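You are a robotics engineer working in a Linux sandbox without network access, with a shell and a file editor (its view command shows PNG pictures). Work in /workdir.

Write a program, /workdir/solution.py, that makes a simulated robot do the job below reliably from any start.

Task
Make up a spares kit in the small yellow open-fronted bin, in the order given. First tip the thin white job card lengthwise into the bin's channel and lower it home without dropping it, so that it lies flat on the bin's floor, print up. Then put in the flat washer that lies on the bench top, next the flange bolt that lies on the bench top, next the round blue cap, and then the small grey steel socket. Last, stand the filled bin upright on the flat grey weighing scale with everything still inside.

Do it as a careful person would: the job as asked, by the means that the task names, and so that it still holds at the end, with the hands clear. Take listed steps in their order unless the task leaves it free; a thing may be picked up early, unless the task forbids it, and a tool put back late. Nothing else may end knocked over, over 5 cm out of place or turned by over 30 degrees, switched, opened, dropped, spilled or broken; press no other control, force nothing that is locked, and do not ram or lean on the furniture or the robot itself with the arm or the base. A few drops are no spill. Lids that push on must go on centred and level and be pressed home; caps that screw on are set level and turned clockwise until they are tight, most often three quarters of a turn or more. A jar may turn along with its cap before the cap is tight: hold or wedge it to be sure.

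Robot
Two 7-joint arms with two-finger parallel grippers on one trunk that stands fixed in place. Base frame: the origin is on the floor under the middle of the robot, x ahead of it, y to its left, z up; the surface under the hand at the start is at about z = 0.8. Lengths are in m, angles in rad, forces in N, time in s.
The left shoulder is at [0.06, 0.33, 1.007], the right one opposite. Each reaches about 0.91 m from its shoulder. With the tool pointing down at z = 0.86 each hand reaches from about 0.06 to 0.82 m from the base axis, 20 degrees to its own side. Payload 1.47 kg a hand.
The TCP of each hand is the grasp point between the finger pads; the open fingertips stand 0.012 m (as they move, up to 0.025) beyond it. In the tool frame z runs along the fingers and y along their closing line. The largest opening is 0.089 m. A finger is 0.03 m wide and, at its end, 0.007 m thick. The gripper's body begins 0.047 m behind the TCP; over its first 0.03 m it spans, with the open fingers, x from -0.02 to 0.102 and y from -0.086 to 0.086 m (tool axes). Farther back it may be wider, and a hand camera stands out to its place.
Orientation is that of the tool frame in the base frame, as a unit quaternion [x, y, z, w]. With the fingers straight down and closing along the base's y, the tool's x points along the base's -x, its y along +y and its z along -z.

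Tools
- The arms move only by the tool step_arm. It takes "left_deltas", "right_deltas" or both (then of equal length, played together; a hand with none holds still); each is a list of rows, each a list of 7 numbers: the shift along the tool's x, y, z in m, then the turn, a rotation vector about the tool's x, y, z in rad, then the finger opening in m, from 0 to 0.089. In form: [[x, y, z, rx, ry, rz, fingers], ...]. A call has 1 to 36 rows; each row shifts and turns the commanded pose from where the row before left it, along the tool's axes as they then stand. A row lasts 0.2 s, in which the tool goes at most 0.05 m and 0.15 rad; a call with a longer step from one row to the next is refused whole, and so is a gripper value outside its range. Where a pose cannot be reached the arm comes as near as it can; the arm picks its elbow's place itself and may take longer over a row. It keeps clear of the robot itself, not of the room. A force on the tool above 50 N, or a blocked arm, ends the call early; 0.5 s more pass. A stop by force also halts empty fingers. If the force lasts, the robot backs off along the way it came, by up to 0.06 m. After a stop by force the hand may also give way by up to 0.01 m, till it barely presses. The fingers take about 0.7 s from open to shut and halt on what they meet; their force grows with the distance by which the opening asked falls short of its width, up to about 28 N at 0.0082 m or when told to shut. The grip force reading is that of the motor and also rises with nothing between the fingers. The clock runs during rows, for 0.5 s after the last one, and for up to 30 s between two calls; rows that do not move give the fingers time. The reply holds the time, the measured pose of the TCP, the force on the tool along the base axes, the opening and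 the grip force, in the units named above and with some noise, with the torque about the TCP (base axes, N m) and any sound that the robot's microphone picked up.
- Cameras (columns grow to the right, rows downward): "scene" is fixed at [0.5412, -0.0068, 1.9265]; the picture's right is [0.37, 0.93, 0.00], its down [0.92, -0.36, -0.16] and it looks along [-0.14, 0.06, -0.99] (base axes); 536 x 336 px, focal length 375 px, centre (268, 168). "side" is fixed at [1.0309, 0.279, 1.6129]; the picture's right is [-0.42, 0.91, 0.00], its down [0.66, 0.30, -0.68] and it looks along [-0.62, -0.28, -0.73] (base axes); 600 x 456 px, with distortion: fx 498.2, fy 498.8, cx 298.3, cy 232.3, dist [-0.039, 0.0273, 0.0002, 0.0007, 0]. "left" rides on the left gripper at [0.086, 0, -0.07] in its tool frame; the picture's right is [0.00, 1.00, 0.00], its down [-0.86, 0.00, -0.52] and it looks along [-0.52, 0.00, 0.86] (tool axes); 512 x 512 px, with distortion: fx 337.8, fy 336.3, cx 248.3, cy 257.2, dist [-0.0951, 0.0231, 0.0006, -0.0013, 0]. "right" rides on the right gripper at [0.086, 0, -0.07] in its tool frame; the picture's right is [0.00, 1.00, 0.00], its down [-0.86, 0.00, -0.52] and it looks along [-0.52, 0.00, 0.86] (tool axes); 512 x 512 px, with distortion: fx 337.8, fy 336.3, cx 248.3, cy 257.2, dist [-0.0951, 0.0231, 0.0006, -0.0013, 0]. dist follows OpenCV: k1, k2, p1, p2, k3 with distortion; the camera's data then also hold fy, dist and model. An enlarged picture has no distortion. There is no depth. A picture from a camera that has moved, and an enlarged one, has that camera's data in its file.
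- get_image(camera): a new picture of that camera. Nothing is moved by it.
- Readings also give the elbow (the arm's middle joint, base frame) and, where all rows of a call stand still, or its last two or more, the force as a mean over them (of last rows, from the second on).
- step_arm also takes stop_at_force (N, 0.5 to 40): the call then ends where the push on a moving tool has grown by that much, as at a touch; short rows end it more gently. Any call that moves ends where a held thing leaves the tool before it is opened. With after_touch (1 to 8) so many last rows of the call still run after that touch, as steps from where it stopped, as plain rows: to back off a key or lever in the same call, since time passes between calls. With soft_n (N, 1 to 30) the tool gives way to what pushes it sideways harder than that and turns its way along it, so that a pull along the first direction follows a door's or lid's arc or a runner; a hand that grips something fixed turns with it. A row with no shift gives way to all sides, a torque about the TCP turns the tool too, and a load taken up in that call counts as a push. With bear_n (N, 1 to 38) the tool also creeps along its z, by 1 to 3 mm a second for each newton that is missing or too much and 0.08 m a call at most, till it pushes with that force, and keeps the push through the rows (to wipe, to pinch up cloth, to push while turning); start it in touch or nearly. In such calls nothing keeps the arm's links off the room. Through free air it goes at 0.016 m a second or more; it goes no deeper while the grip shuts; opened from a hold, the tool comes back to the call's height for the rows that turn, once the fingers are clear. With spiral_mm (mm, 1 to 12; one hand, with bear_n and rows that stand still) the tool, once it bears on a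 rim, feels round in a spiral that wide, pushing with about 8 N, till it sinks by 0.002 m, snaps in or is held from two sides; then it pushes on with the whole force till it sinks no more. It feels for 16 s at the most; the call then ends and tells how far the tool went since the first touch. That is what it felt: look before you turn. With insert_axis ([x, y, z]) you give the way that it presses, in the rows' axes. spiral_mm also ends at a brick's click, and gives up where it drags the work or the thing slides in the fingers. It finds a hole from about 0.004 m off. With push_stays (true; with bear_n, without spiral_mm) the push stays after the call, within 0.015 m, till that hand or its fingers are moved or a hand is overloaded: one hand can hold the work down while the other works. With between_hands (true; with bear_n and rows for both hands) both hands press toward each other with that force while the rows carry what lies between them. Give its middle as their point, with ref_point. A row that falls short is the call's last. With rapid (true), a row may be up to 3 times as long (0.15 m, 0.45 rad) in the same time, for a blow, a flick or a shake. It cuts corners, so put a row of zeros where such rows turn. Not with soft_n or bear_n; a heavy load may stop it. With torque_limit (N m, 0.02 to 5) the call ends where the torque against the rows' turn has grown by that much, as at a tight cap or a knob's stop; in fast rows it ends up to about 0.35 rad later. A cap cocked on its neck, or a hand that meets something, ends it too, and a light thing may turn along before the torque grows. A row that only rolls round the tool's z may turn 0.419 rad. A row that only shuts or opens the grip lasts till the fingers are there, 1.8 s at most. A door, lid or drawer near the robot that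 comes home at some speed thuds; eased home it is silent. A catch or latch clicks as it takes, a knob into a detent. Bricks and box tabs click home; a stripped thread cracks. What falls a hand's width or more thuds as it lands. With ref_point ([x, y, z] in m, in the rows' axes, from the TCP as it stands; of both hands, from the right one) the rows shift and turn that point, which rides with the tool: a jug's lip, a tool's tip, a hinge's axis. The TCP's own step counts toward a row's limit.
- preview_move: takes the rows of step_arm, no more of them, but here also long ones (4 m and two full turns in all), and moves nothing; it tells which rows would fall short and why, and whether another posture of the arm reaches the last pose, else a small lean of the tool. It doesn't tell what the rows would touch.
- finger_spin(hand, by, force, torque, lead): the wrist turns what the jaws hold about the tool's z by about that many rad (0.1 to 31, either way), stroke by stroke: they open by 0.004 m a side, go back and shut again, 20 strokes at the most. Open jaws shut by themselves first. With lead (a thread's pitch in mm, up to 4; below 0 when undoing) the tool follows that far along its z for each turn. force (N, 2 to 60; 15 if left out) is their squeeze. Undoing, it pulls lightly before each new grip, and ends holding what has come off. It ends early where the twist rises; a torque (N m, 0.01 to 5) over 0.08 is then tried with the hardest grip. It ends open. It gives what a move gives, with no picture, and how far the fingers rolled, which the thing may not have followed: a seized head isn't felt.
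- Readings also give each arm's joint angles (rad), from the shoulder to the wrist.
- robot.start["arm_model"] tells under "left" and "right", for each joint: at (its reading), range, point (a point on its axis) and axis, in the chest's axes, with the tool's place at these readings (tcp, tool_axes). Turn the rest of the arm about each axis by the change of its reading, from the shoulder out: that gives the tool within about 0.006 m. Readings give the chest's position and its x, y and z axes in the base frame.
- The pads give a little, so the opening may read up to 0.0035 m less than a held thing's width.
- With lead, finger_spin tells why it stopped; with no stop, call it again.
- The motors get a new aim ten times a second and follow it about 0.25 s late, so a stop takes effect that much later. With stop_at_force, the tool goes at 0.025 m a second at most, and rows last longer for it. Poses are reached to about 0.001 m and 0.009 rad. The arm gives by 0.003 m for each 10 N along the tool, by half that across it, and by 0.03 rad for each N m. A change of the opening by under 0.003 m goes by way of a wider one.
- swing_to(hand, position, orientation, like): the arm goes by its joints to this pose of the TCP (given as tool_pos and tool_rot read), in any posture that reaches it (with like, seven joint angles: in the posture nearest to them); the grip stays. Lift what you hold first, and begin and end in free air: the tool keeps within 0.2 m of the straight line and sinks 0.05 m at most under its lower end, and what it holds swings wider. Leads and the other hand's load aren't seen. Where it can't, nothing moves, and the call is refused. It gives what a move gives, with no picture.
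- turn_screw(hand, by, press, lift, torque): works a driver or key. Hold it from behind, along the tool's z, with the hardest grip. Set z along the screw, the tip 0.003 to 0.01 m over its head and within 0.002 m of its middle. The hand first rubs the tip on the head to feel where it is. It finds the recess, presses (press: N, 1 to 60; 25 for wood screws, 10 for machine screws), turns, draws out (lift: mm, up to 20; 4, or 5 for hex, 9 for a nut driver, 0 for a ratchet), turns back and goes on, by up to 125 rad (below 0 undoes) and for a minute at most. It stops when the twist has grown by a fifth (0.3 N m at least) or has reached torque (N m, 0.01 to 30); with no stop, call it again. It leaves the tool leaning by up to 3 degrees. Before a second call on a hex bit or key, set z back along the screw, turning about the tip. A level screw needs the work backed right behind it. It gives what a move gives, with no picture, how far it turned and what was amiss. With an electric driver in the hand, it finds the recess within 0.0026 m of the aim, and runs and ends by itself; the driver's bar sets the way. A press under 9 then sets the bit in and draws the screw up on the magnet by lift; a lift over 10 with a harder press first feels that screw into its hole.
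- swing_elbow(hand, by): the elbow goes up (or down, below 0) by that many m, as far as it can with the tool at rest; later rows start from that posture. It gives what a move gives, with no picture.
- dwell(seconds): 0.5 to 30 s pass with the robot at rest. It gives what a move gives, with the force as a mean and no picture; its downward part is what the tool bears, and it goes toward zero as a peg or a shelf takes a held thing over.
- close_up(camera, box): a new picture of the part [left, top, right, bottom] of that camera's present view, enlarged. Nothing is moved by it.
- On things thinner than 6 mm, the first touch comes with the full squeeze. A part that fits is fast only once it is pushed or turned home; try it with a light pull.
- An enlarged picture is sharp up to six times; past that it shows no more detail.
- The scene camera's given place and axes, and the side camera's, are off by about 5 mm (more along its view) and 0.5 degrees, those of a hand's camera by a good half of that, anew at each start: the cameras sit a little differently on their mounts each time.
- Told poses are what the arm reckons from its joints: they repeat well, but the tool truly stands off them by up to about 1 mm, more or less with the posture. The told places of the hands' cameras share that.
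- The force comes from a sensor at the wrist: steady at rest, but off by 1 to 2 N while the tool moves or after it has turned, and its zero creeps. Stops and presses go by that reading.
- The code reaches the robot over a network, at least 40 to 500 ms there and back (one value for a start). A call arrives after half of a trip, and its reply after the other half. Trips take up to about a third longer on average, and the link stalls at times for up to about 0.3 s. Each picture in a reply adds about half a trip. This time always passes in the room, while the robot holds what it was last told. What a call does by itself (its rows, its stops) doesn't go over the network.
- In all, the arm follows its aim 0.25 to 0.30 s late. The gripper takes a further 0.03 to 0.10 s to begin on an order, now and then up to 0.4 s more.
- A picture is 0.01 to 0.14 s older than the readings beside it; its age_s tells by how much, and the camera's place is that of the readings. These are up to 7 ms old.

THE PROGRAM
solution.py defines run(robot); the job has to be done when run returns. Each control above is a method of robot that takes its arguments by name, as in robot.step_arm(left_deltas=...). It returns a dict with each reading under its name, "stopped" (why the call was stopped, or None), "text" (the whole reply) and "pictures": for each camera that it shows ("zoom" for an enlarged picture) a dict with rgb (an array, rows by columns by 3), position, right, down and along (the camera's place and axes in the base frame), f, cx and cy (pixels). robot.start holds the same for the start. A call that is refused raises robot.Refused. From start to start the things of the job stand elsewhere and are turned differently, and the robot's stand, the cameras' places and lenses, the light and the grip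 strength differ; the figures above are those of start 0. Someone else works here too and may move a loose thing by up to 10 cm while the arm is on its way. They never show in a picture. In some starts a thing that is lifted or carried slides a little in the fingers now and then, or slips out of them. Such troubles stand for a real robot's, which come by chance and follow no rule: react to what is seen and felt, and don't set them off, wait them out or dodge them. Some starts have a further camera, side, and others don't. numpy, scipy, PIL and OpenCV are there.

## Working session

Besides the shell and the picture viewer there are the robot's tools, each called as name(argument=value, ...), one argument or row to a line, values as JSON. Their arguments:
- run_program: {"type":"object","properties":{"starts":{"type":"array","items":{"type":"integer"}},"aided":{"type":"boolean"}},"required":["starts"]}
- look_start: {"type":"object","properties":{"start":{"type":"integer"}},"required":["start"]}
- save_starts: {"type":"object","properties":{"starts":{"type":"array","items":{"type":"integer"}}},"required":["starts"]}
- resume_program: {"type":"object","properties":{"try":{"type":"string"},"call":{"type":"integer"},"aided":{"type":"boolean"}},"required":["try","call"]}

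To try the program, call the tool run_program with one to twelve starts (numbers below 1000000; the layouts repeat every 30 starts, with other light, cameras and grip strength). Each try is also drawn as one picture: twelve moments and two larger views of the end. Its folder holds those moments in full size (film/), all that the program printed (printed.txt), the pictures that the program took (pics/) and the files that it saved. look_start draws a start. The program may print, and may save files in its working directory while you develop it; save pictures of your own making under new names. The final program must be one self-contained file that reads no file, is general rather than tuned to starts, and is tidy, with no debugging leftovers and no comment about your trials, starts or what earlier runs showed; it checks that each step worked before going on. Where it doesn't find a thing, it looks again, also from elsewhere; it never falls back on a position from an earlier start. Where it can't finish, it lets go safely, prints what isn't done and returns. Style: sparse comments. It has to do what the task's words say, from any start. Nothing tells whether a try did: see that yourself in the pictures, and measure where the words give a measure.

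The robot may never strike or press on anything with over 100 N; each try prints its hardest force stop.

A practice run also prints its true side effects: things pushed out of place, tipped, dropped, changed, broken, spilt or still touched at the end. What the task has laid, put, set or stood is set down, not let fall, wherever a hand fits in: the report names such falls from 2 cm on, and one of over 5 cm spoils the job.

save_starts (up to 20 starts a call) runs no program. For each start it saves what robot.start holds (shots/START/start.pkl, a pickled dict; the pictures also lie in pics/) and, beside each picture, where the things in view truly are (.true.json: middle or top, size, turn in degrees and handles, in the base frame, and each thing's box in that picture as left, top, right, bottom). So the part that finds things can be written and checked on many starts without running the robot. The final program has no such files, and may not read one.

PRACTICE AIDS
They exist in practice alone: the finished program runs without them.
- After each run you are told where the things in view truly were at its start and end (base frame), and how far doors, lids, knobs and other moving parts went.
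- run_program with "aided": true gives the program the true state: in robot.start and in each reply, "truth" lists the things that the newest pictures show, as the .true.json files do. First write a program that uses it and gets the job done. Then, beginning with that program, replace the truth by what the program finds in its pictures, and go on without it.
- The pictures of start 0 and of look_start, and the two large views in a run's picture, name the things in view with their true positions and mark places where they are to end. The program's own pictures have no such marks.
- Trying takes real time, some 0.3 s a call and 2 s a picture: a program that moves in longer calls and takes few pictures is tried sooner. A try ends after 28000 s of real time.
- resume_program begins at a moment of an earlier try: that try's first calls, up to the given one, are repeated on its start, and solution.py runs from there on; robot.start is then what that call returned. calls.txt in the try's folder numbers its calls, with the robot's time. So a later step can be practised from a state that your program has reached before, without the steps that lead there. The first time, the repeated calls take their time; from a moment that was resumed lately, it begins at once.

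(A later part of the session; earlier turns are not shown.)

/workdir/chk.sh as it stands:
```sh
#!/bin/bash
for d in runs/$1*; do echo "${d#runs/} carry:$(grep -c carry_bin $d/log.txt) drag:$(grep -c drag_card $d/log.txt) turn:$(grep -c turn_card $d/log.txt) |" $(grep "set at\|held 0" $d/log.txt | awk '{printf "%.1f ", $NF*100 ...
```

run_program(
  starts=[105,58,89,36,107,108],
  aided=true,
)

```text
start 105: the program ran to its end; ended at 689 s after 375 calls; force stops 0; side effects: none; picture: runs/035_start105/film.png
truly, at the start (base frame, m): job card middle [0.467, 0.125, 0.8], turned 47.0 degrees; small bolt bin top [0.624, 0.013, 0.804], turned -5.0 degrees; washer middle [0.581, 0.165, 0.801], turned 109.0 degrees; flange bolt middle [0.452, -0.063, 0.808], turned -98.0 degrees; new breather cap middle [0.642, 0.161, 0.808], turned -98.0 degrees; socket middle [0.544, 0.248, 0.814], turned 61.0 degrees; small bolt bin middle [0.624, 0.011, 0.837], turned -5.0 degrees; bench scale middle [0.524, -0.351, 0.809], turned -72.0 degrees
truly, at the end (base frame, m): job card middle [0.592, -0.063, 0.804], turned 100.0 degrees; small bolt bin top [0.593, -0.074, 0.804], turned 10.0 degrees; washer middle [0.57, 0.181, 0.801], turned 108.0 degrees; flange bolt middle [0.452, -0.063, 0.808], turned -98.0 degrees; new breather cap middle [0.642, 0.161, 0.808], turned -98.0 degrees; socket middle [0.544, 0.248, 0.814], turned 61.0 degrees; small bolt bin middle [0.594, -0.076, 0.837], turned 10.0 degrees; bench scale middle [0.524, -0.351, 0.809], turned -72.0 degrees; left bench drawer middle [0.544, 0.25, 0.675], slid to 0.0 (shut 0.0, open 0.38); sponge middle [0.75, -0.05, 0.816]; bronze bush middle [0.87, 0.1, 0.815], turned -90.0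 degrees; old breather cap middle [0.898, 0.32, 0.94], turned -90.0 degrees; bronze bush middle [0.878, 0.045, 0.815], turned -90.0 degrees; bronze bush middle [0.886, -0.01, 0.815], turned -90.0 degrees; bench scale tare button middle [0.46, -0.43, 0.819], slid to -0.0 (shut 0.0, open 0.002); selector housing middle [0.95, 0.32, 0.914], turned -90.0 degrees
truly, parts that move: bench scale tare button slides from 0 (shut) to 2 (open) mm: -0 at the start, -0 to -0 on the way, -0 at the end; nutrunner trigger slides from 0 (shut) to 4 (open) mm: -0 at the start, -0 to -0 on the way, -0 at the end; left bench drawer slides from 0 (shut) to 380 (open) mm: 0 at the start, 0 to 0 on the way, 0 at the end
[160] ! Trying again: the fingers missed the washer.
[192] ! Trying again: the fingers missed the washer.
[224] ! Trying again: the fingers missed the washer.
[257] ! Trying again: the fingers missed the washer.
[289] ! Trying again: the fingers missed the washer.
[321] ! Trying again: the fingers missed the washer.
[354] ! Trying again: the fingers missed the washer.
[374] ! Stopped: the fingers missed the washer. Not done: putting in the washer, putting in the bolt, putting in the cap, putting in the socket, standing the bin on the scale.

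start 58: the program ran to its end; ended at 628 s after 334 calls; force stops 0; side effects: none; picture: runs/035_start58/film.png
truly, at the start (base frame, m): job card middle [0.3, 0.427, 0.8], turned 75.0 degrees; small bolt bin top [0.424, 0.033, 0.804], turned -7.0 degrees; washer middle [0.33, -0.044, 0.801], turned 22.0 degrees; flange bolt middle [0.554, -0.02, 0.808], turned -142.0 degrees; new breather cap middle [0.444, 0.202, 0.808], turned -38.0 degrees; socket middle [0.598, 0.239, 0.814], turned -2.0 degrees; small bolt bin middle [0.424, 0.031, 0.837], turned -7.0 degrees; bench scale middle [0.415, -0.278, 0.809], turned -71.0 degrees; sponge middle [0.65, -0.05, 0.816]; rubber stamp middle [0.58, -0.276, 0.839], turned -90.0 degrees; bench scale tare button middle [0.351, -0.358, 0.819], slid to -0.0 (shut 0.0, open 0.002); left bench drawer middle [0.444, 0.25, 0.675], slid to 0.0 (shut 0.0, open 0.38); front right nut middle [0.784, 0.228, 0.929], turned -90.0 degrees
truly, at the end (base frame, m): job card middle [0.427, -0.277, 0.822], turned 5.0 degrees; small bolt bin top [0.417, -0.278, 0.822], turned -85.0 degrees; washer middle [0.378, -0.261, 0.823], turned -85.0 degrees; flange bolt middle [0.432, -0.29, 0.83], turned -175.0 degrees; new breather cap middle [0.384, -0.301, 0.83], turned 147.0 degrees; socket middle [0.411, -0.256, 0.836], turned 155.0 degrees; small bolt bin middle [0.415, -0.278, 0.855], turned -85.0 degrees; bench scale middle [0.415, -0.278, 0.809], turned -71.0 degrees; bench scale tare button middle [0.351, -0.358, 0.819], slid to -0.0 (shut 0.0, open 0.002); nutrunner trigger middle [0.644, -0.51, 1.003], slid to -0.0 (shut 0.0, open 0.004); main battery pack middle [0.67, -0.51, 1.112], turned -90.0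 degrees
truly, parts that move: bench scale tare button slides from 0 (shut) to 2 (open) mm: -0 at the start, -0 to -0 on the way, -0 at the end; left bench drawer slides from 0 (shut) to 380 (open) mm: 0 at the start, 0 to 0 on the way, 0 at the end; nutrunner trigger slides from 0 (shut) to 4 (open) mm: -0 at the start, -0 to -0 on the way, -0 at the end

start 89: the program ran to its end; ended at 665 s after 326 calls; force stops 0; side effects: none; picture: runs/035_start89/film.png
truly, at the start (base frame, m): job card middle [0.401, 0.415, 0.8], turned 85.0 degrees; small bolt bin top [0.5, 0.212, 0.804], turned -20.0 degrees; washer middle [0.319, 0.373, 0.801], turned -111.0 degrees; flange bolt middle [0.324, 0.045, 0.808], turned -6.0 degrees; new breather cap middle [0.602, 0.22, 0.808], turned 91.0 degrees; socket middle [0.478, 0.445, 0.814], turned -56.0 degrees; small bolt bin middle [0.499, 0.21, 0.837], turned -20.0 degrees; bench scale middle [0.425, -0.25, 0.809], turned -2.0 degrees
truly, at the end (base frame, m): job card middle [0.428, -0.237, 0.822], turned 75.0 degrees; small bolt bin top [0.426, -0.247, 0.822], turned -15.0 degrees; washer middle [0.396, -0.279, 0.823], turned -75.0 degrees; flange bolt middle [0.441, -0.237, 0.83], turned -104.0 degrees; new breather cap middle [0.435, -0.286, 0.83], turned 89.0 degrees; socket middle [0.405, -0.248, 0.836], turned -168.0 degrees; small bolt bin middle [0.426, -0.249, 0.855], turned -15.0 degrees; bench scale middle [0.425, -0.25, 0.809], turned -2.0 degrees
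truly, parts that move: bench scale tare button slides from 0 (shut) to 2 (open) mm: -0 at the start, -0 to -0 on the way, -0 at the end; nutrunner trigger slides from 0 (shut) to 4 (open) mm: -0 at the start, -0 to -0 on the way, -0 at the end; left bench drawer slides from 0 (shut) to 380 (open) mm: 0 at the start, 0 to 0 on the way, 0 at the end
[267] ! Trying again: the fingers missed the socket.

start 36: the program ran to its end; ended at 716 s after 403 calls; force stops 0; side effects: none; picture: runs/035_start36/film.png
truly, at the start (base frame, m): job card middle [0.637, 0.413, 0.8], turned -2.0 degrees; small bolt bin top [0.653, 0.13, 0.804], turned 71.0 degrees; washer middle [0.466, 0.07, 0.801], turned -103.0 degrees; flange bolt middle [0.43, 0.254, 0.808], turned -8.0 degrees; new breather cap middle [0.681, 0.232, 0.808], turned 69.0 degrees; socket middle [0.729, 0.535, 0.814], turned -158.0 degrees; small bolt bin middle [0.655, 0.129, 0.837], turned 71.0 degrees; bench scale middle [0.498, -0.268, 0.809], turned -15.0 degrees
truly, at the end (base frame, m): job card middle [0.493, -0.279, 0.822], turned -117.0 degrees; small bolt bin top [0.497, -0.27, 0.822], turned 153.0 degrees; washer middle [0.532, -0.247, 0.823], turned 33.0 degrees; flange bolt middle [0.481, -0.279, 0.83], turned 63.0 degrees; new breather cap middle [0.496, -0.229, 0.83], turned -26.0 degrees; socket middle [0.515, -0.276, 0.836], turned -87.0 degrees; small bolt bin middle [0.498, -0.268, 0.855], turned 153.0 degrees; bench scale middle [0.498, -0.268, 0.809], turned -15.0 degrees
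truly, parts that move: bench scale tare button slides from 0 (shut) to 2 (open) mm: -0 at the start, -0 to -0 on the way, -0 at the end; left bench drawer slides from 0 (shut) to 380 (open) mm: 0 at the start, 0 to 0 on the way, 0 at the end
[161] ! Trying again: the fingers missed the washer.
[195] ! Trying again: the fingers missed the washer.
[290] ! Trying again: the fingers missed the cap.

start 107: the program ran to its end; ended at 506 s after 267 calls; force stops 0; side effects: none; picture: runs/035_start107/film.png
truly, at the start (base frame, m): job card middle [0.393, 0.608, 0.8], turned -37.0 degrees; small bolt bin top [0.572, 0.382, 0.804], turned -48.0 degrees; washer middle [0.487, 0.031, 0.801], turned 13.0 degrees; flange bolt middle [0.471, 0.25, 0.808], turned 71.0 degrees; new breather cap middle [0.616, 0.178, 0.808], turned 77.0 degrees; socket middle [0.532, 0.546, 0.814], turned -92.0 degrees; small bolt bin middle [0.571, 0.381, 0.837], turned -48.0 degrees; bench scale middle [0.399, -0.139, 0.809], turned -109.0 degrees; bench scale tare button middle [0.3, -0.163, 0.819], slid to -0.0 (shut 0.0, open 0.002); rubber stamp middle [0.63, -0.117, 0.839], turned -90.0 degrees; sponge middle [0.7, 0.0, 0.816]
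truly, at the end (base frame, m): job card middle [0.408, -0.147, 0.822], turned -33.0 degrees; small bolt bin top [0.402, -0.14, 0.822], turned -123.0 degrees; washer middle [0.38, -0.103, 0.823], turned 117.0 degrees; flange bolt middle [0.405, -0.158, 0.83], turned 147.0 degrees; new breather cap middle [0.362, -0.136, 0.83], turned 134.0 degrees; socket middle [0.41, -0.12, 0.836], turned -94.0 degrees; small bolt bin middle [0.4, -0.139, 0.855], turned -123.0 degrees; bench scale middle [0.399, -0.139, 0.809], turned -109.0 degrees
truly, parts that move: bench scale tare button slides from 0 (shut) to 2 (open) mm: -0 at the start, -0 to -0 on the way, -0 at the end; nutrunner trigger slides from 0 (shut) to 4 (open) mm: -0 at the start, -0 to -0 on the way, -0 at the end; left bench drawer slides from 0 (shut) to 380 (open) mm: 0 at the start, 0 to 0 on the way, 0 at the end

start 108: the program ran to its end; ended at 600 s after 316 calls; force stops 0; side effects: none; picture: runs/035_start108/film.png
truly, at the start (base frame, m): job card middle [0.365, 0.603, 0.8], turned 49.0 degrees; small bolt bin top [0.498, 0.165, 0.804], turned 26.0 degrees; washer middle [0.343, 0.235, 0.801], turned -155.0 degrees; flange bolt middle [0.465, 0.302, 0.808], turned 79.0 degrees; new breather cap middle [0.609, 0.474, 0.808], turned -80.0 degrees; socket middle [0.448, 0.372, 0.814], turned 111.0 degrees; small bolt bin middle [0.499, 0.163, 0.837], turned 26.0 degrees; bench scale middle [0.402, -0.07, 0.809], turned -109.0 degrees; bench scale tare button middle [0.303, -0.094, 0.819], slid to -0.0 (shut 0.0, open 0.002); rubber stamp middle [0.58, -0.115, 0.839], turned -90.0 degrees; sponge middle [0.65, 0.05, 0.816]
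truly, at the end (base frame, m): job card middle [0.41, -0.074, 0.822], turned -31.0 degrees; small bolt bin top [0.402, -0.07, 0.822], turned -121.0 degrees; washer middle [0.379, -0.035, 0.823], turned 179.0 degrees; flange bolt middle [0.406, -0.089, 0.83], turned 149.0 degrees; new breather cap middle [0.361, -0.072, 0.83], turned -96.0 degrees; socket middle [0.408, -0.051, 0.836], turned 97.0 degrees; small bolt bin middle [0.4, -0.069, 0.855], turned -121.0 degrees; bench scale middle [0.402, -0.07, 0.809], turned -109.0 degrees
truly, parts that move: bench scale tare button slides from 0 (shut) to 2 (open) mm: -0 at the start, -0 to -0 on the way, -0 at the end; nutrunner trigger slides from 0 (shut) to 4 (open) mm: -0 at the start, -0 to -0 on the way, -0 at the end; left bench drawer slides from 0 (shut) to 380 (open) mm: 0 at the start, 0 to 0 on the way, 0 at the end
```

```bash
cd /workdir && ./chk.sh 035; short() { sed -E 's/\[ *-?[0-9]\.[0-9]* +[-0-9. ]{28,}\] //' | cut -c1-150; }; awk '/put_part washer/{n++} n>=1 && n<=2' runs/035_start105/log.txt | grep -v "swing_to" | grep -E "bear_n|held|still|spot washer|~|0\.8[0-3][0-9]*\]" | short | head -44; echo; grep -E "bear_n': 3|washer held" runs/035_start36/log.txt | short | tail -22
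```

```text
035_start105 carry:1 drag:1 turn:1 | 18.0 17.5 17.5 17.5 17.5 17.5 18.0 18.5 | nov | (17 0.35 s1.00) (76 0.02 s0.88)
035_start107 carry:1 drag:1 turn:1 | 25.9 0.6 10.1 0.4 26.8 -0.4 19.6 1.3 | nov 0.77 0.89 1.00 0.85 | (18 0.34 s0.99) (76 -0.00 s0.95)
035_start108 carry:2 drag:2 turn:2 | 25.9 -0.1 10.1 -0.3 26.8 0.1 19.3 0.0 | nov 0.55 0.97 1.00 0.86 | (18 0.33 s1.00) (76 -0.01 s0.89)
# [51] spot card  NO [ 0.356  0.467 -0.999] 0.0 err [ 5 51] 75d
035_start36 carry:2 drag:3 turn:0 | 17.2 18.2 26.1 0.4 9.9 0.9 18.8 27.1 0.7 19.1 -1.0 16.8 -2.1 | nov 0.80 0.97 1.00 0.83 | (18 0.34 s0.99) (76 0.02 s1.00)
# [295] spot cap  NO [0.676 0.235 0.   ] 0.0 err [52 39]
035_start58 carry:2 drag:3 turn:2 | 26.1 0.4 9.9 1.2 26.7 -0.2 16.8 -1.4 | nov 0.37 0.94 0.99 0.85 | (19 0.34 s1.00) (76 0.02 s0.88)
035_start89 carry:1 drag:3 turn:2 | 26.0 0.1 10.0 -0.4 27.1 0.6 8.9 19.6 0.0 | nov 0.50 0.92 0.99 0.71 | (19 0.33 s0.98) (76 -0.01 s0.89)
# [271] spot socket  NO [0.474 0.446 0.   ] 0.1 err [62 71]
   # [127] spot washer   [0.581 0.165 0.   ] 0.63 err [0 0]
   # [138] still washer   [0.578 0.166 0.   ] 0.83 err [-3  1]
139 307 step_arm l 19 [0.5809 0.165  0.8299] y150 [0.  0.  0.1] 0.0415 0.2 {'stop_at_force': 5.0}  
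142 312 step_arm l 3 [0.5811 0.1648 0.8238] y150 [-1.3  0.3  3.5] 0.0415 0.1 {'bear_n': 3}  
143 314 step_arm l 5 [0.5817 0.1649 0.8251] y150 [0.8 0.1 3. ] 0.0293 2.4 {'bear_n': 3}  
144 316 step_arm l 5 [0.5813 0.1648 0.8251] y150 [0.7 0.  3.5] 0.0293 9.8 {'bear_n': 3}  
145 317 step_arm l 1 [0.5803 0.1655 0.8238] y150 [0.1 0.9 2.3] 0.0425 0.0   
   # [150] still washer   [0.579 0.166 0.   ] 0.84 err [-3  0]
151 327 step_arm l 20 [0.5807 0.165  0.8284] y-180 [-0.1 -0.1  0.1] 0.0425 0.0 {'stop_at_force': 5.0}  
152 330 step_arm l 10 [0.581  0.1651 0.8237] y-180 [ 0.   0.  -0.1] 0.0427 0.0 {'stop_at_force': 2.0} stopped in row 8 (left hand): the force on the t
153 331 step_arm l 5 [0.581  0.165  0.8237] y-180 [-0.2  0.3  0.7] 0.0427 0.4 {'stop_at_force': 2.0} stopped in row 4 (left hand): the force on the to
154 332 step_arm l 3 [0.5812 0.1649 0.8236] y-180 [-1.1  0.4  3.8] 0.0427 1.2 {'bear_n': 3}  
155 334 step_arm l 5 [0.5812 0.1645 0.825 ] y180 [-1.2  0.8  4.4] 0.0283 1.6 {'bear_n': 3}  
156 336 step_arm l 5 [0.5812 0.1646 0.825 ] y180 [-0.1  0.7  2.9] 0.0283 6.8 {'bear_n': 3}  
158 338 step_arm l 1 [0.5808 0.1652 0.8271] y180 [0.  0.1 0.1] 0.042 0.0   
159 340 step_arm l 3 [0.5809 0.1651 0.8276] y180 [0.2 0.  1.1] 0.018 0.0   
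   # [159] washer held 0.018
160 340 step_arm l 1 [0.5808 0.1653 0.8265] y180 [-0.1  0.1  0.2] 0.042 0.0   
   # [164] spot washer   [0.578 0.168 0.   ] 0.74 err [-3  0]
   # [170] still washer   [0.578 0.168 0.   ] 0.85 err [-3  0]
171 360 step_arm l 20 [0.5767 0.1684 0.8291] y180 [-0.1 -0.1  0.4] 0.042 0.0 {'stop_at_force': 5.0}  
172 363 step_arm l 11 [0.5773 0.1684 0.8239] y180 [-0.2  0.1  0.1] 0.042 0.1 {'stop_at_force': 2.0} stopped in row 8 (left hand): the force on the too
173 364 step_arm l 5 [0.5774 0.1685 0.8238] y-180 [0.2 0.  0.4] 0.042 0.0 {'stop_at_force': 2.0} stopped in row 3 (left hand): the force on the tool c
174 365 step_arm l 3 [0.5775 0.1684 0.8237] y-180 [-1.2  0.3  3.5] 0.0425 0.6 {'bear_n': 3}  
175 367 step_arm l 5 [0.5787 0.1684 0.8248] y-180 [1.1 0.2 3. ] 0.0283 0.0 {'bear_n': 3}  
176 369 step_arm l 5 [0.5783 0.1686 0.8249] y-180 [ 1.4 -0.1  3.5] 0.0283 6.7 {'bear_n': 3}  
177 370 step_arm l 1 [0.5771 0.1689 0.8237] y-180 [-0.1  0.   0.2] 0.042 0.0   
180 374 step_arm l 5 [0.5775 0.1688 0.9605] y-150 [ 0.2  0.1 -0.1] 0.042 0.1   
181 375 step_arm l 1 [0.5774 0.1681 0.9245] y-150 [ 0.3  0.  -0.1] 0.042 0.1   
   # [182] still washer   [0.577 0.169 0.   ] 0.9 err [-4 -1]
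183 380 step_arm l 20 [0.5779 0.1676 0.8285] y-150 [ 0.1 -0.2  0.1] 0.042 0.2 {'stop_at_force': 5.0}  
184 382 step_arm l 10 [0.5772 0.1678 0.8238] y-150 [-0.2  0.   0.4] 0.042 0.0 {'stop_at_force': 2.0} stopped in row 8 (left hand): the force on the to
185 384 step_arm l 5 [0.5773 0.1678 0.8238] y-150 [-0.1  0.2  0.4] 0.042 0.4 {'stop_at_force': 2.0} stopped in row 4 (left hand): the force on the too
186 385 step_arm l 3 [0.5774 0.1677 0.8237] y-150 [-1.2  0.7  3.6] 0.042 0.2 {'bear_n': 3}  
187 387 step_arm l 5 [0.578  0.1678 0.8246] y-150 [-0.6  0.5  2.4] 0.0295 3.4 {'bear_n': 3}  
188 388 step_arm l 5 [0.5777 0.1678 0.8246] y-150 [0.2 0.1 2.8] 0.0293 9.8 {'bear_n': 3}  
189 390 step_arm l 1 [0.5773 0.1678 0.8237] y-150 [-0.5  0.2  0.6] 0.0415 0.2   
190 390 step_arm l 1 [0.5776 0.1677 0.8269] y-150 [-0.1 -0.1 -0.3] 0.0415 0.1   
191 392 step_arm l 3 [0.5778 0.1677 0.8274] y-150 [0.4 0.  1.5] 0.0175 0.0   
   # [191] washer held 0.0175
192 393 step_arm l 1 [0.5775 0.1681 0.8269] y-150 [ 0.  -0.1 -0.1] 0.0415 0.0   
193 395 step_arm l 7 [0.5769 0.1685 0.96  ] y-150 [ 0.5  0.2 -0.3] 0.0415 0.1   

143 286 step_arm l 3 [0.4665 0.0691 0.8239] y-0 [-1.4  0.8  3.9] 0.0419 0.1 {'bear_n': 3}  
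144 288 step_arm l 5 [0.4669 0.0692 0.8251] y-0 [-0.6  1.7  4.9] 0.029 3.3 {'bear_n': 3}  
145 290 step_arm l 5 [0.4669 0.0692 0.8251] y-0 [0.8 0.1 3.6] 0.0287 5.9 {'bear_n': 3}  
155 306 step_arm l 3 [0.4667 0.0687 0.8241] y30 [-1.4  1.   3.9] 0.0416 0.7 {'bear_n': 3}  
156 308 step_arm l 5 [0.4669 0.0691 0.8251] y30 [-0.2  0.3  2.9] 0.0287 1.4 {'bear_n': 3}  
157 309 step_arm l 5 [0.4669 0.069  0.8251] y30 [-0.1  0.4  2.8] 0.0287 5.8 {'bear_n': 3}  
   # [160] washer held 0.0172
176 336 step_arm l 3 [0.4663 0.0703 0.8239] y-0 [-1.6  1.1  4.5] 0.0422 0.0 {'bear_n': 3}  
177 338 step_arm l 5 [0.4663 0.0702 0.825 ] y-0 [ 1.  -0.8  3. ] 0.029 2.7 {'bear_n': 3}  
178 340 step_arm l 5 [0.4663 0.0703 0.825 ] y-0 [0.2 0.4 3.7] 0.029 8.5 {'bear_n': 3}  
189 356 step_arm l 3 [0.4663 0.0704 0.824 ] y30 [-1.4  1.2  4.3] 0.0416 0.2 {'bear_n': 3}  
190 358 step_arm l 5 [0.466  0.0706 0.8251] y30 [ 1.7 -0.6  2.5] 0.0284 2.0 {'bear_n': 3}  
191 360 step_arm l 5 [0.4659 0.0708 0.8251] y30 [0.5 0.  3.2] 0.0284 6.2 {'bear_n': 3}  
   # [194] washer held 0.0182
210 387 step_arm l 3 [0.465  0.0703 0.8239] y-0 [-1.3  0.4  4.3] 0.0422 1.1 {'bear_n': 3}  
211 389 step_arm l 5 [0.4653 0.07   0.8251] y-0 [ 0.  -0.3  3. ] 0.029 1.9 {'bear_n': 3}  
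212 391 step_arm l 5 [0.4653 0.07   0.8251] y-0 [-0.1  0.2  3.2] 0.029 8.7 {'bear_n': 3}  
223 407 step_arm l 3 [0.4657 0.07   0.8241] y30 [-1.3  0.5  4. ] 0.0419 0.6 {'bear_n': 3}  
224 409 step_arm l 5 [0.4654 0.0704 0.825 ] y30 [0.  0.4 3.4] 0.0284 1.3 {'bear_n': 3}  
225 411 step_arm l 5 [0.4652 0.0704 0.8251] y30 [0.  0.5 3.3] 0.0261 1.2 {'bear_n': 3}  
226 412 step_arm l 5 [0.4652 0.0703 0.8251] y30 [-0.1  0.6  3.1] 0.0261 6.8 {'bear_n': 3}  
   # [228] washer held 0.0261
```

```bash
cd /workdir && short() { sed -E 's/\[ *-?[0-9]\.[0-9]* +[-0-9. ]{28,}\] //' | cut -c1-150; }; grep -B7 -A9 "missed the socket" runs/035_start89/log.txt | short; echo; grep -B8 -A9 "missed the cap" runs/035_start36/log.txt | short
```

```text
262 542 swing_to l 0 [0.4776 0.4441 0.9604] y120 [-0.1  0.1 -0.1] 0.0331 0.0   
263 543 step_arm l 1 [0.4778 0.4441 0.9242] y120 [ 0.   0.1 -0.6] 0.0331 0.1   
   # [264] still socket   [0.478 0.444 0.   ] 0.65 err [ 0 -1]
265 548 step_arm l 18 [0.4779 0.4441 0.8399] y120 [-0.2  0.   0.1] 0.0331 0.0 {'stop_at_force': 5.0}  
266 550 step_arm l 3 [0.4778 0.4442 0.84  ] y120 [-0.3  0.   0.1] 0.0089 0.0   
   # [266] socket held 0.0089
267 551 step_arm l 1 [0.4778 0.4442 0.84  ] y120 [-0.1 -0.1  0.1] 0.0336 0.0   
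   # [267] ! Trying again: the fingers missed the socket.
268 554 step_arm l 7 [0.478  0.4441 0.9603] y120 [-0.3 -0.3  0. ] 0.0336 0.0   
   # [268] @ 268 put_part socket
269 556 step_arm l 5 [0.4512 0.4706 0.959 ] y135 [-0.2 -0.3  0.1] 0.0336 0.0   
270 557 step_arm l 1 [0.4511 0.4705 0.9255] y135 [-0.1 -0.4  0.2] 0.0336 0.1   
   # [271]   ~ socket [0.478, 0.445, 0.814] -> [0.412, 0.375, 0.814] -62.0 0
   # [271] spot socket  NO [0.474 0.446 0.   ] 0.1 err [62 71]
   # [271] spot socket   [0.412 0.374 0.   ] 0.9 err [ 0 -1]
272 558 step_arm l 2 [0.4513 0.4707 0.9602] y135 [-0.3 -0.1  0.1] 0.0336 0.0   
273 563 step_arm l 18 [0.397  0.3396 0.9598] y-112 [-0.3 -0.2  0.1] 0.0336 0.0   

284 504 step_arm l 1 [0.585  0.0357 0.9817] y71 [ 0.2 -0.1  0. ] 0.0429 0.1   
285 506 step_arm l 8 [0.6806 0.2323 0.9599] y105 [-0.1  0.1 -0.3] 0.0429 0.1   
286 507 step_arm l 1 [0.6812 0.2326 0.9252] y105 [ 0.1 -0.4 -1.3] 0.0429 0.0   
   # [287] still cap   [0.681 0.233 0.   ] 0.95 err [0 1]
288 512 step_arm l 20 [0.6821 0.2326 0.829 ] y105 [0.1 0.2 0.2] 0.0429 0.1 {'stop_at_force': 5.0}  
289 514 step_arm l 3 [0.6821 0.2326 0.8291] y105 [0.1 0.  0.2] 0.0188 0.0   
   # [289] cap held 0.0188
290 515 step_arm l 1 [0.6823 0.2326 0.829 ] y105 [0.1 0.2 0.5] 0.0422 0.1   
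   # [290] ! Trying again: the fingers missed the cap.
291 517 step_arm l 7 [0.6811 0.2329 0.9597] y105 [-0.1  0.2 -0.4] 0.0422 0.0   
   # [291] @ 291 put_part cap
292 518 step_arm l 4 [0.6669 0.2662 0.9608] y112 [-0.2 -0.2 -0.1] 0.0429 0.1   
293 519 swing_to l 0 [0.6666 0.2671 0.9597] y113 [0.  0.1 0.2] 0.0422 0.1   
294 521 step_arm l 1 [0.6667 0.2671 0.9263] y112 [ 0.4 -0.1 -0.3] 0.0429 0.0   
   # [295]   ~ cap [0.681, 0.232, 0.808] -> [0.624, 0.196, 0.808] 63.0 0
   # [295] spot cap  NO [0.676 0.235 0.   ] 0.0 err [52 39]
   # [295] spot cap   [0.623 0.196 0.   ] 0.97 err [-1  0]
296 523 step_arm l 2 [0.6673 0.2668 0.9595] y112 [0.3 0.  0. ] 0.0429 0.0   
```

```bash
cd /workdir && ls && wc -l src/*.py && cat src/30_arm.py
```

```text
__pycache__
base.py
build.sh
calib.pkl
chk.sh
data.py
dev_survey.py
dev_tail.py
e1.py
ed.py
g.py
lib.py
m.py
montage.py
pics
runs
shots
show_truth.py
sl.py
solution.py
src
src_029
src_031
start0
t1.py
t2.py
t3.py
t4.py
t5.py
t6.py
t7.py
t8.py
v
x1.py
x2.py
x3.py
  106 src/10_geometry.py
   85 src/20_kin.py
  173 src/30_arm.py
  154 src/40_view.py
  321 src/50_find.py
  134 src/60_room.py
  191 src/70_plan.py
  494 src/80_job.py
 1658 total


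class Arm:
    """Moves one arm; `readings` is shared by both."""

    def __init__(self, robot, readings, hand):
        self.robot, self.readings, self.hand = robot, readings, hand
        self.joints = Kinematics(robot.start, hand)
        self.shoulder = self.joints.points[0]
        self.side = np.sign(self.shoulder[1])
        self.opening = OPEN
        self.load = None
        self.mount = np.zeros(6)

    def read(self, name):
        return np.array(self.readings[f"{self.hand}_{name}"], float)

    def pose(self):
        return self.read("tool_pos"), Rotation.from_quat(self.read("tool_rot")).as_matrix()

    def send(self, rows, **options):
        reply = self.robot.step_arm(**{f"{self.hand}_deltas": rows}, **options)
        self.readings.update(reply)
        self.opening = rows[-1][6]
        self.check_load()
        return reply["stopped"]

    def check_load(self):
        if self.load and self.read("grip_width") < self.opening + 0.002:
            name, self.load = self.load.name, None
            raise Retry(f"the {name} slipped out of the fingers")

    def take(self, name, pose, outline):
        pos, rot = self.pose()
        self.load = Load(name, (place(pose, outline) - pos) @ rot, (pos, rot), pose)

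    def still(self, count):
        return [[0.0] * 6 + [self.opening]] * count

    def rows(self, poses, step, spin):
        here, frame = self.pose()
        rows = []
        for pos, rot in poses:
            twist = rotvec(frame.T @ rot)
            count = int(max(np.linalg.norm(pos - here) / step, np.linalg.norm(twist) / spin)) + 1
            for i in range(count):
                shift = (frame @ turn(twist * i / count)).T @ (pos - here)
                rows.append([*(shift / count).tolist(), *(twist / count).tolist(), self.opening])
            here, frame = pos, rot
        return rows

    def move(self, poses, step=0.04, spin=0.14, **options):
        """Go through the poses in straight lines; tells why it stopped early, if it did."""
        rows = self.rows(poses, step, spin)
        for i in range(0, len(rows), 36):
            stopped = self.send(rows[i:i + 36], **options)
            if stopped:
                return stopped
        return None

    def shift(self, by, step=0.02, **options):
        pos, rot = self.pose()
        return self.move([(pos + by, rot)], step, **options)

    def grip(self, opening, rows=1):
        self.load, self.opening = None, float(opening)
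        self.send(self.still(rows))
        return float(self.read("grip_width"))

    def holds(self):
        return self.read("grip_width") > self.opening + 0.0012 and self.read("grip_force") > 4

    def nip(self, opening):
        """Close along the bench until the grip just holds; a hard squeeze would ride up over a thin rim."""
        self.send(self.still(3), bear_n=3)
        for closer in (0.0, 0.002, 0.004):
            self.opening = opening - closer
            self.send(self.still(5), bear_n=3)
            if self.holds():
                break
        return float(self.read("grip_width"))

    def rise(self, height=CLEAR):
        """Straight up; if that fails, away from the wrist's stop and from the end of the arm's reach."""
        for attempt in range(5):
            pos, rot = self.pose()
            if pos[2] > height - 0.003:
                return
            roll, out = self.read("joint angles")[6], (pos - self.shoulder) * [1, 1, 0]
            if attempt > 1 and abs(roll) > self.joints.high[6] - 0.05:
                rot = rot @ rz(-np.copysign(0.2, roll))
            if attempt > 1 and np.linalg.norm(out) > 0.6:
                pos -= 0.03 * unit(out)
            self.move([(at(pos, height - BENCH), rot)], 0.02)
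        raise Failed(f"the {self.hand} hand can't rise")

    def lower(self, pos, rot, force=5.0, step=0.005):
        """Feel along a straight line; tells how far short of its end something was met."""
        short = np.inf
        while self.move([(pos, rot)], step, stop_at_force=force):
            before, short = short, float(np.linalg.norm(self.pose()[0] - pos))
            # The force reading drifts, so a touch counts only when it comes twice.
            if short > before - 0.001:
                return short
            step = min(step, 0.002)
        return 0.0

    def route(self, pos, rot, height):
        """Poses up, across at this TCP height and down, turning the way the wrist allows."""
        here, frame = self.pose()
        start, end = [np.array([*p[:2], max(p[2], height)]) for p in (here, pos)]
        (yaw0, lean0), (yaw1, lean1) = yaw_and_lean(frame), yaw_and_lean(rot)
        shoulder = self.shoulder[:2]
        keep_off = min(0.3, *(np.linalg.norm(p[:2] - shoulder) for p in (start, end)))
        short = wrap(yaw1 - yaw0)
        routes = []
        for swing in (short, short - np.copysign(2 * np.pi, short)):
            count = int(max(np.linalg.norm(end - start) / 0.035,
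                            (abs(swing) + np.linalg.norm(lean1 - lean0)) / 0.135)) + 1
            poses = [(start, frame)]
            for t in np.arange(1, count + 1) / count:
                point = start + t * (end - start)
                out = point[:2] - shoulder
                point[:2] = shoulder + unit(out) * max(np.linalg.norm(out), keep_off)
                poses.append((point, turn(lean0 + t * (lean1 - lean0)) @ tool_frame(yaw0 + t * swing)))
            q = self.read("joint angles")[None]
            for point, orientation in poses + [(pos, rot)]:
                q, _ = self.joints.follow(q, point[None], orientation[None], 3)
            routes.append((abs(q[0, 6]), poses))
            if abs(q[0, 6]) < self.joints.high[6]:
                break
        return min(routes, key=lambda r: r[0])[1] + [(pos, rot)]

    def twist(self, pos, rot):
        """A small cost for how far the wrist has to roll to get to these poses."""
        return 0.12 * np.abs(self.joints.natural(pos, rot)[0][:, 6] - self.read("joint angles")[6])

    def is_at(self, pos, rot):
        here, frame = self.pose()
        return np.linalg.norm(here - pos) < 0.005 and np.linalg.norm(rotvec(frame.T @ rot)) < 0.04

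    def straighten(self, pos, rot):
        """Take the elbow-up posture at this pose; straight moves let the elbow wander off."""
        like = np.clip(self.joints.natural(pos[None], rot[None])[0][0], self.joints.low, self.joints.high)
        if np.abs(like - self.read("joint angles")).max() > 0.2 or not self.is_at(pos, rot):
            try:
                self.readings.update(self.robot.swing_to(hand=self.hand, position=pos.tolist(), like=like.tolist(),
                                                         orientation=Rotation.from_matrix(rot).as_quat().tolist()))
            except self.robot.Refused:
                self.readings.update(self.robot.swing_elbow(hand=self.hand, by=0.2))
            self.check_load()

    def travel(self, pos, rot, height=CLEAR):
        level = self.load and self.load.name == "bin"
        for _ in range(3):
            *across, goal = self.route(pos, rot, height)
            self.rise(min(height, CLEAR))
            if not self.move(across) and self.pose()[0][2] > CLEAR - 0.01 and not level:
                self.straighten(*across[-1])
            if self.is_at(*across[-1]) and not self.is_at(*goal):
                self.move([goal])
            if self.is_at(*goal):
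                return
            height = max(height, CLEAR) + 0.03
        raise Retry(f"the {self.hand} hand can't get where it should")

    def look(self, past_load=True):
        picture = self.robot.get_image(camera=self.hand)["pictures"][self.hand]
        pos, rot = self.pose()
        hidden = [*finger_outlines(float(self.read("grip_width")))]
        if self.load and past_load:
            hidden.append(self.load.outline)
        return View(picture, self.mount, [piece @ rot.T + pos for piece in hidden])
```

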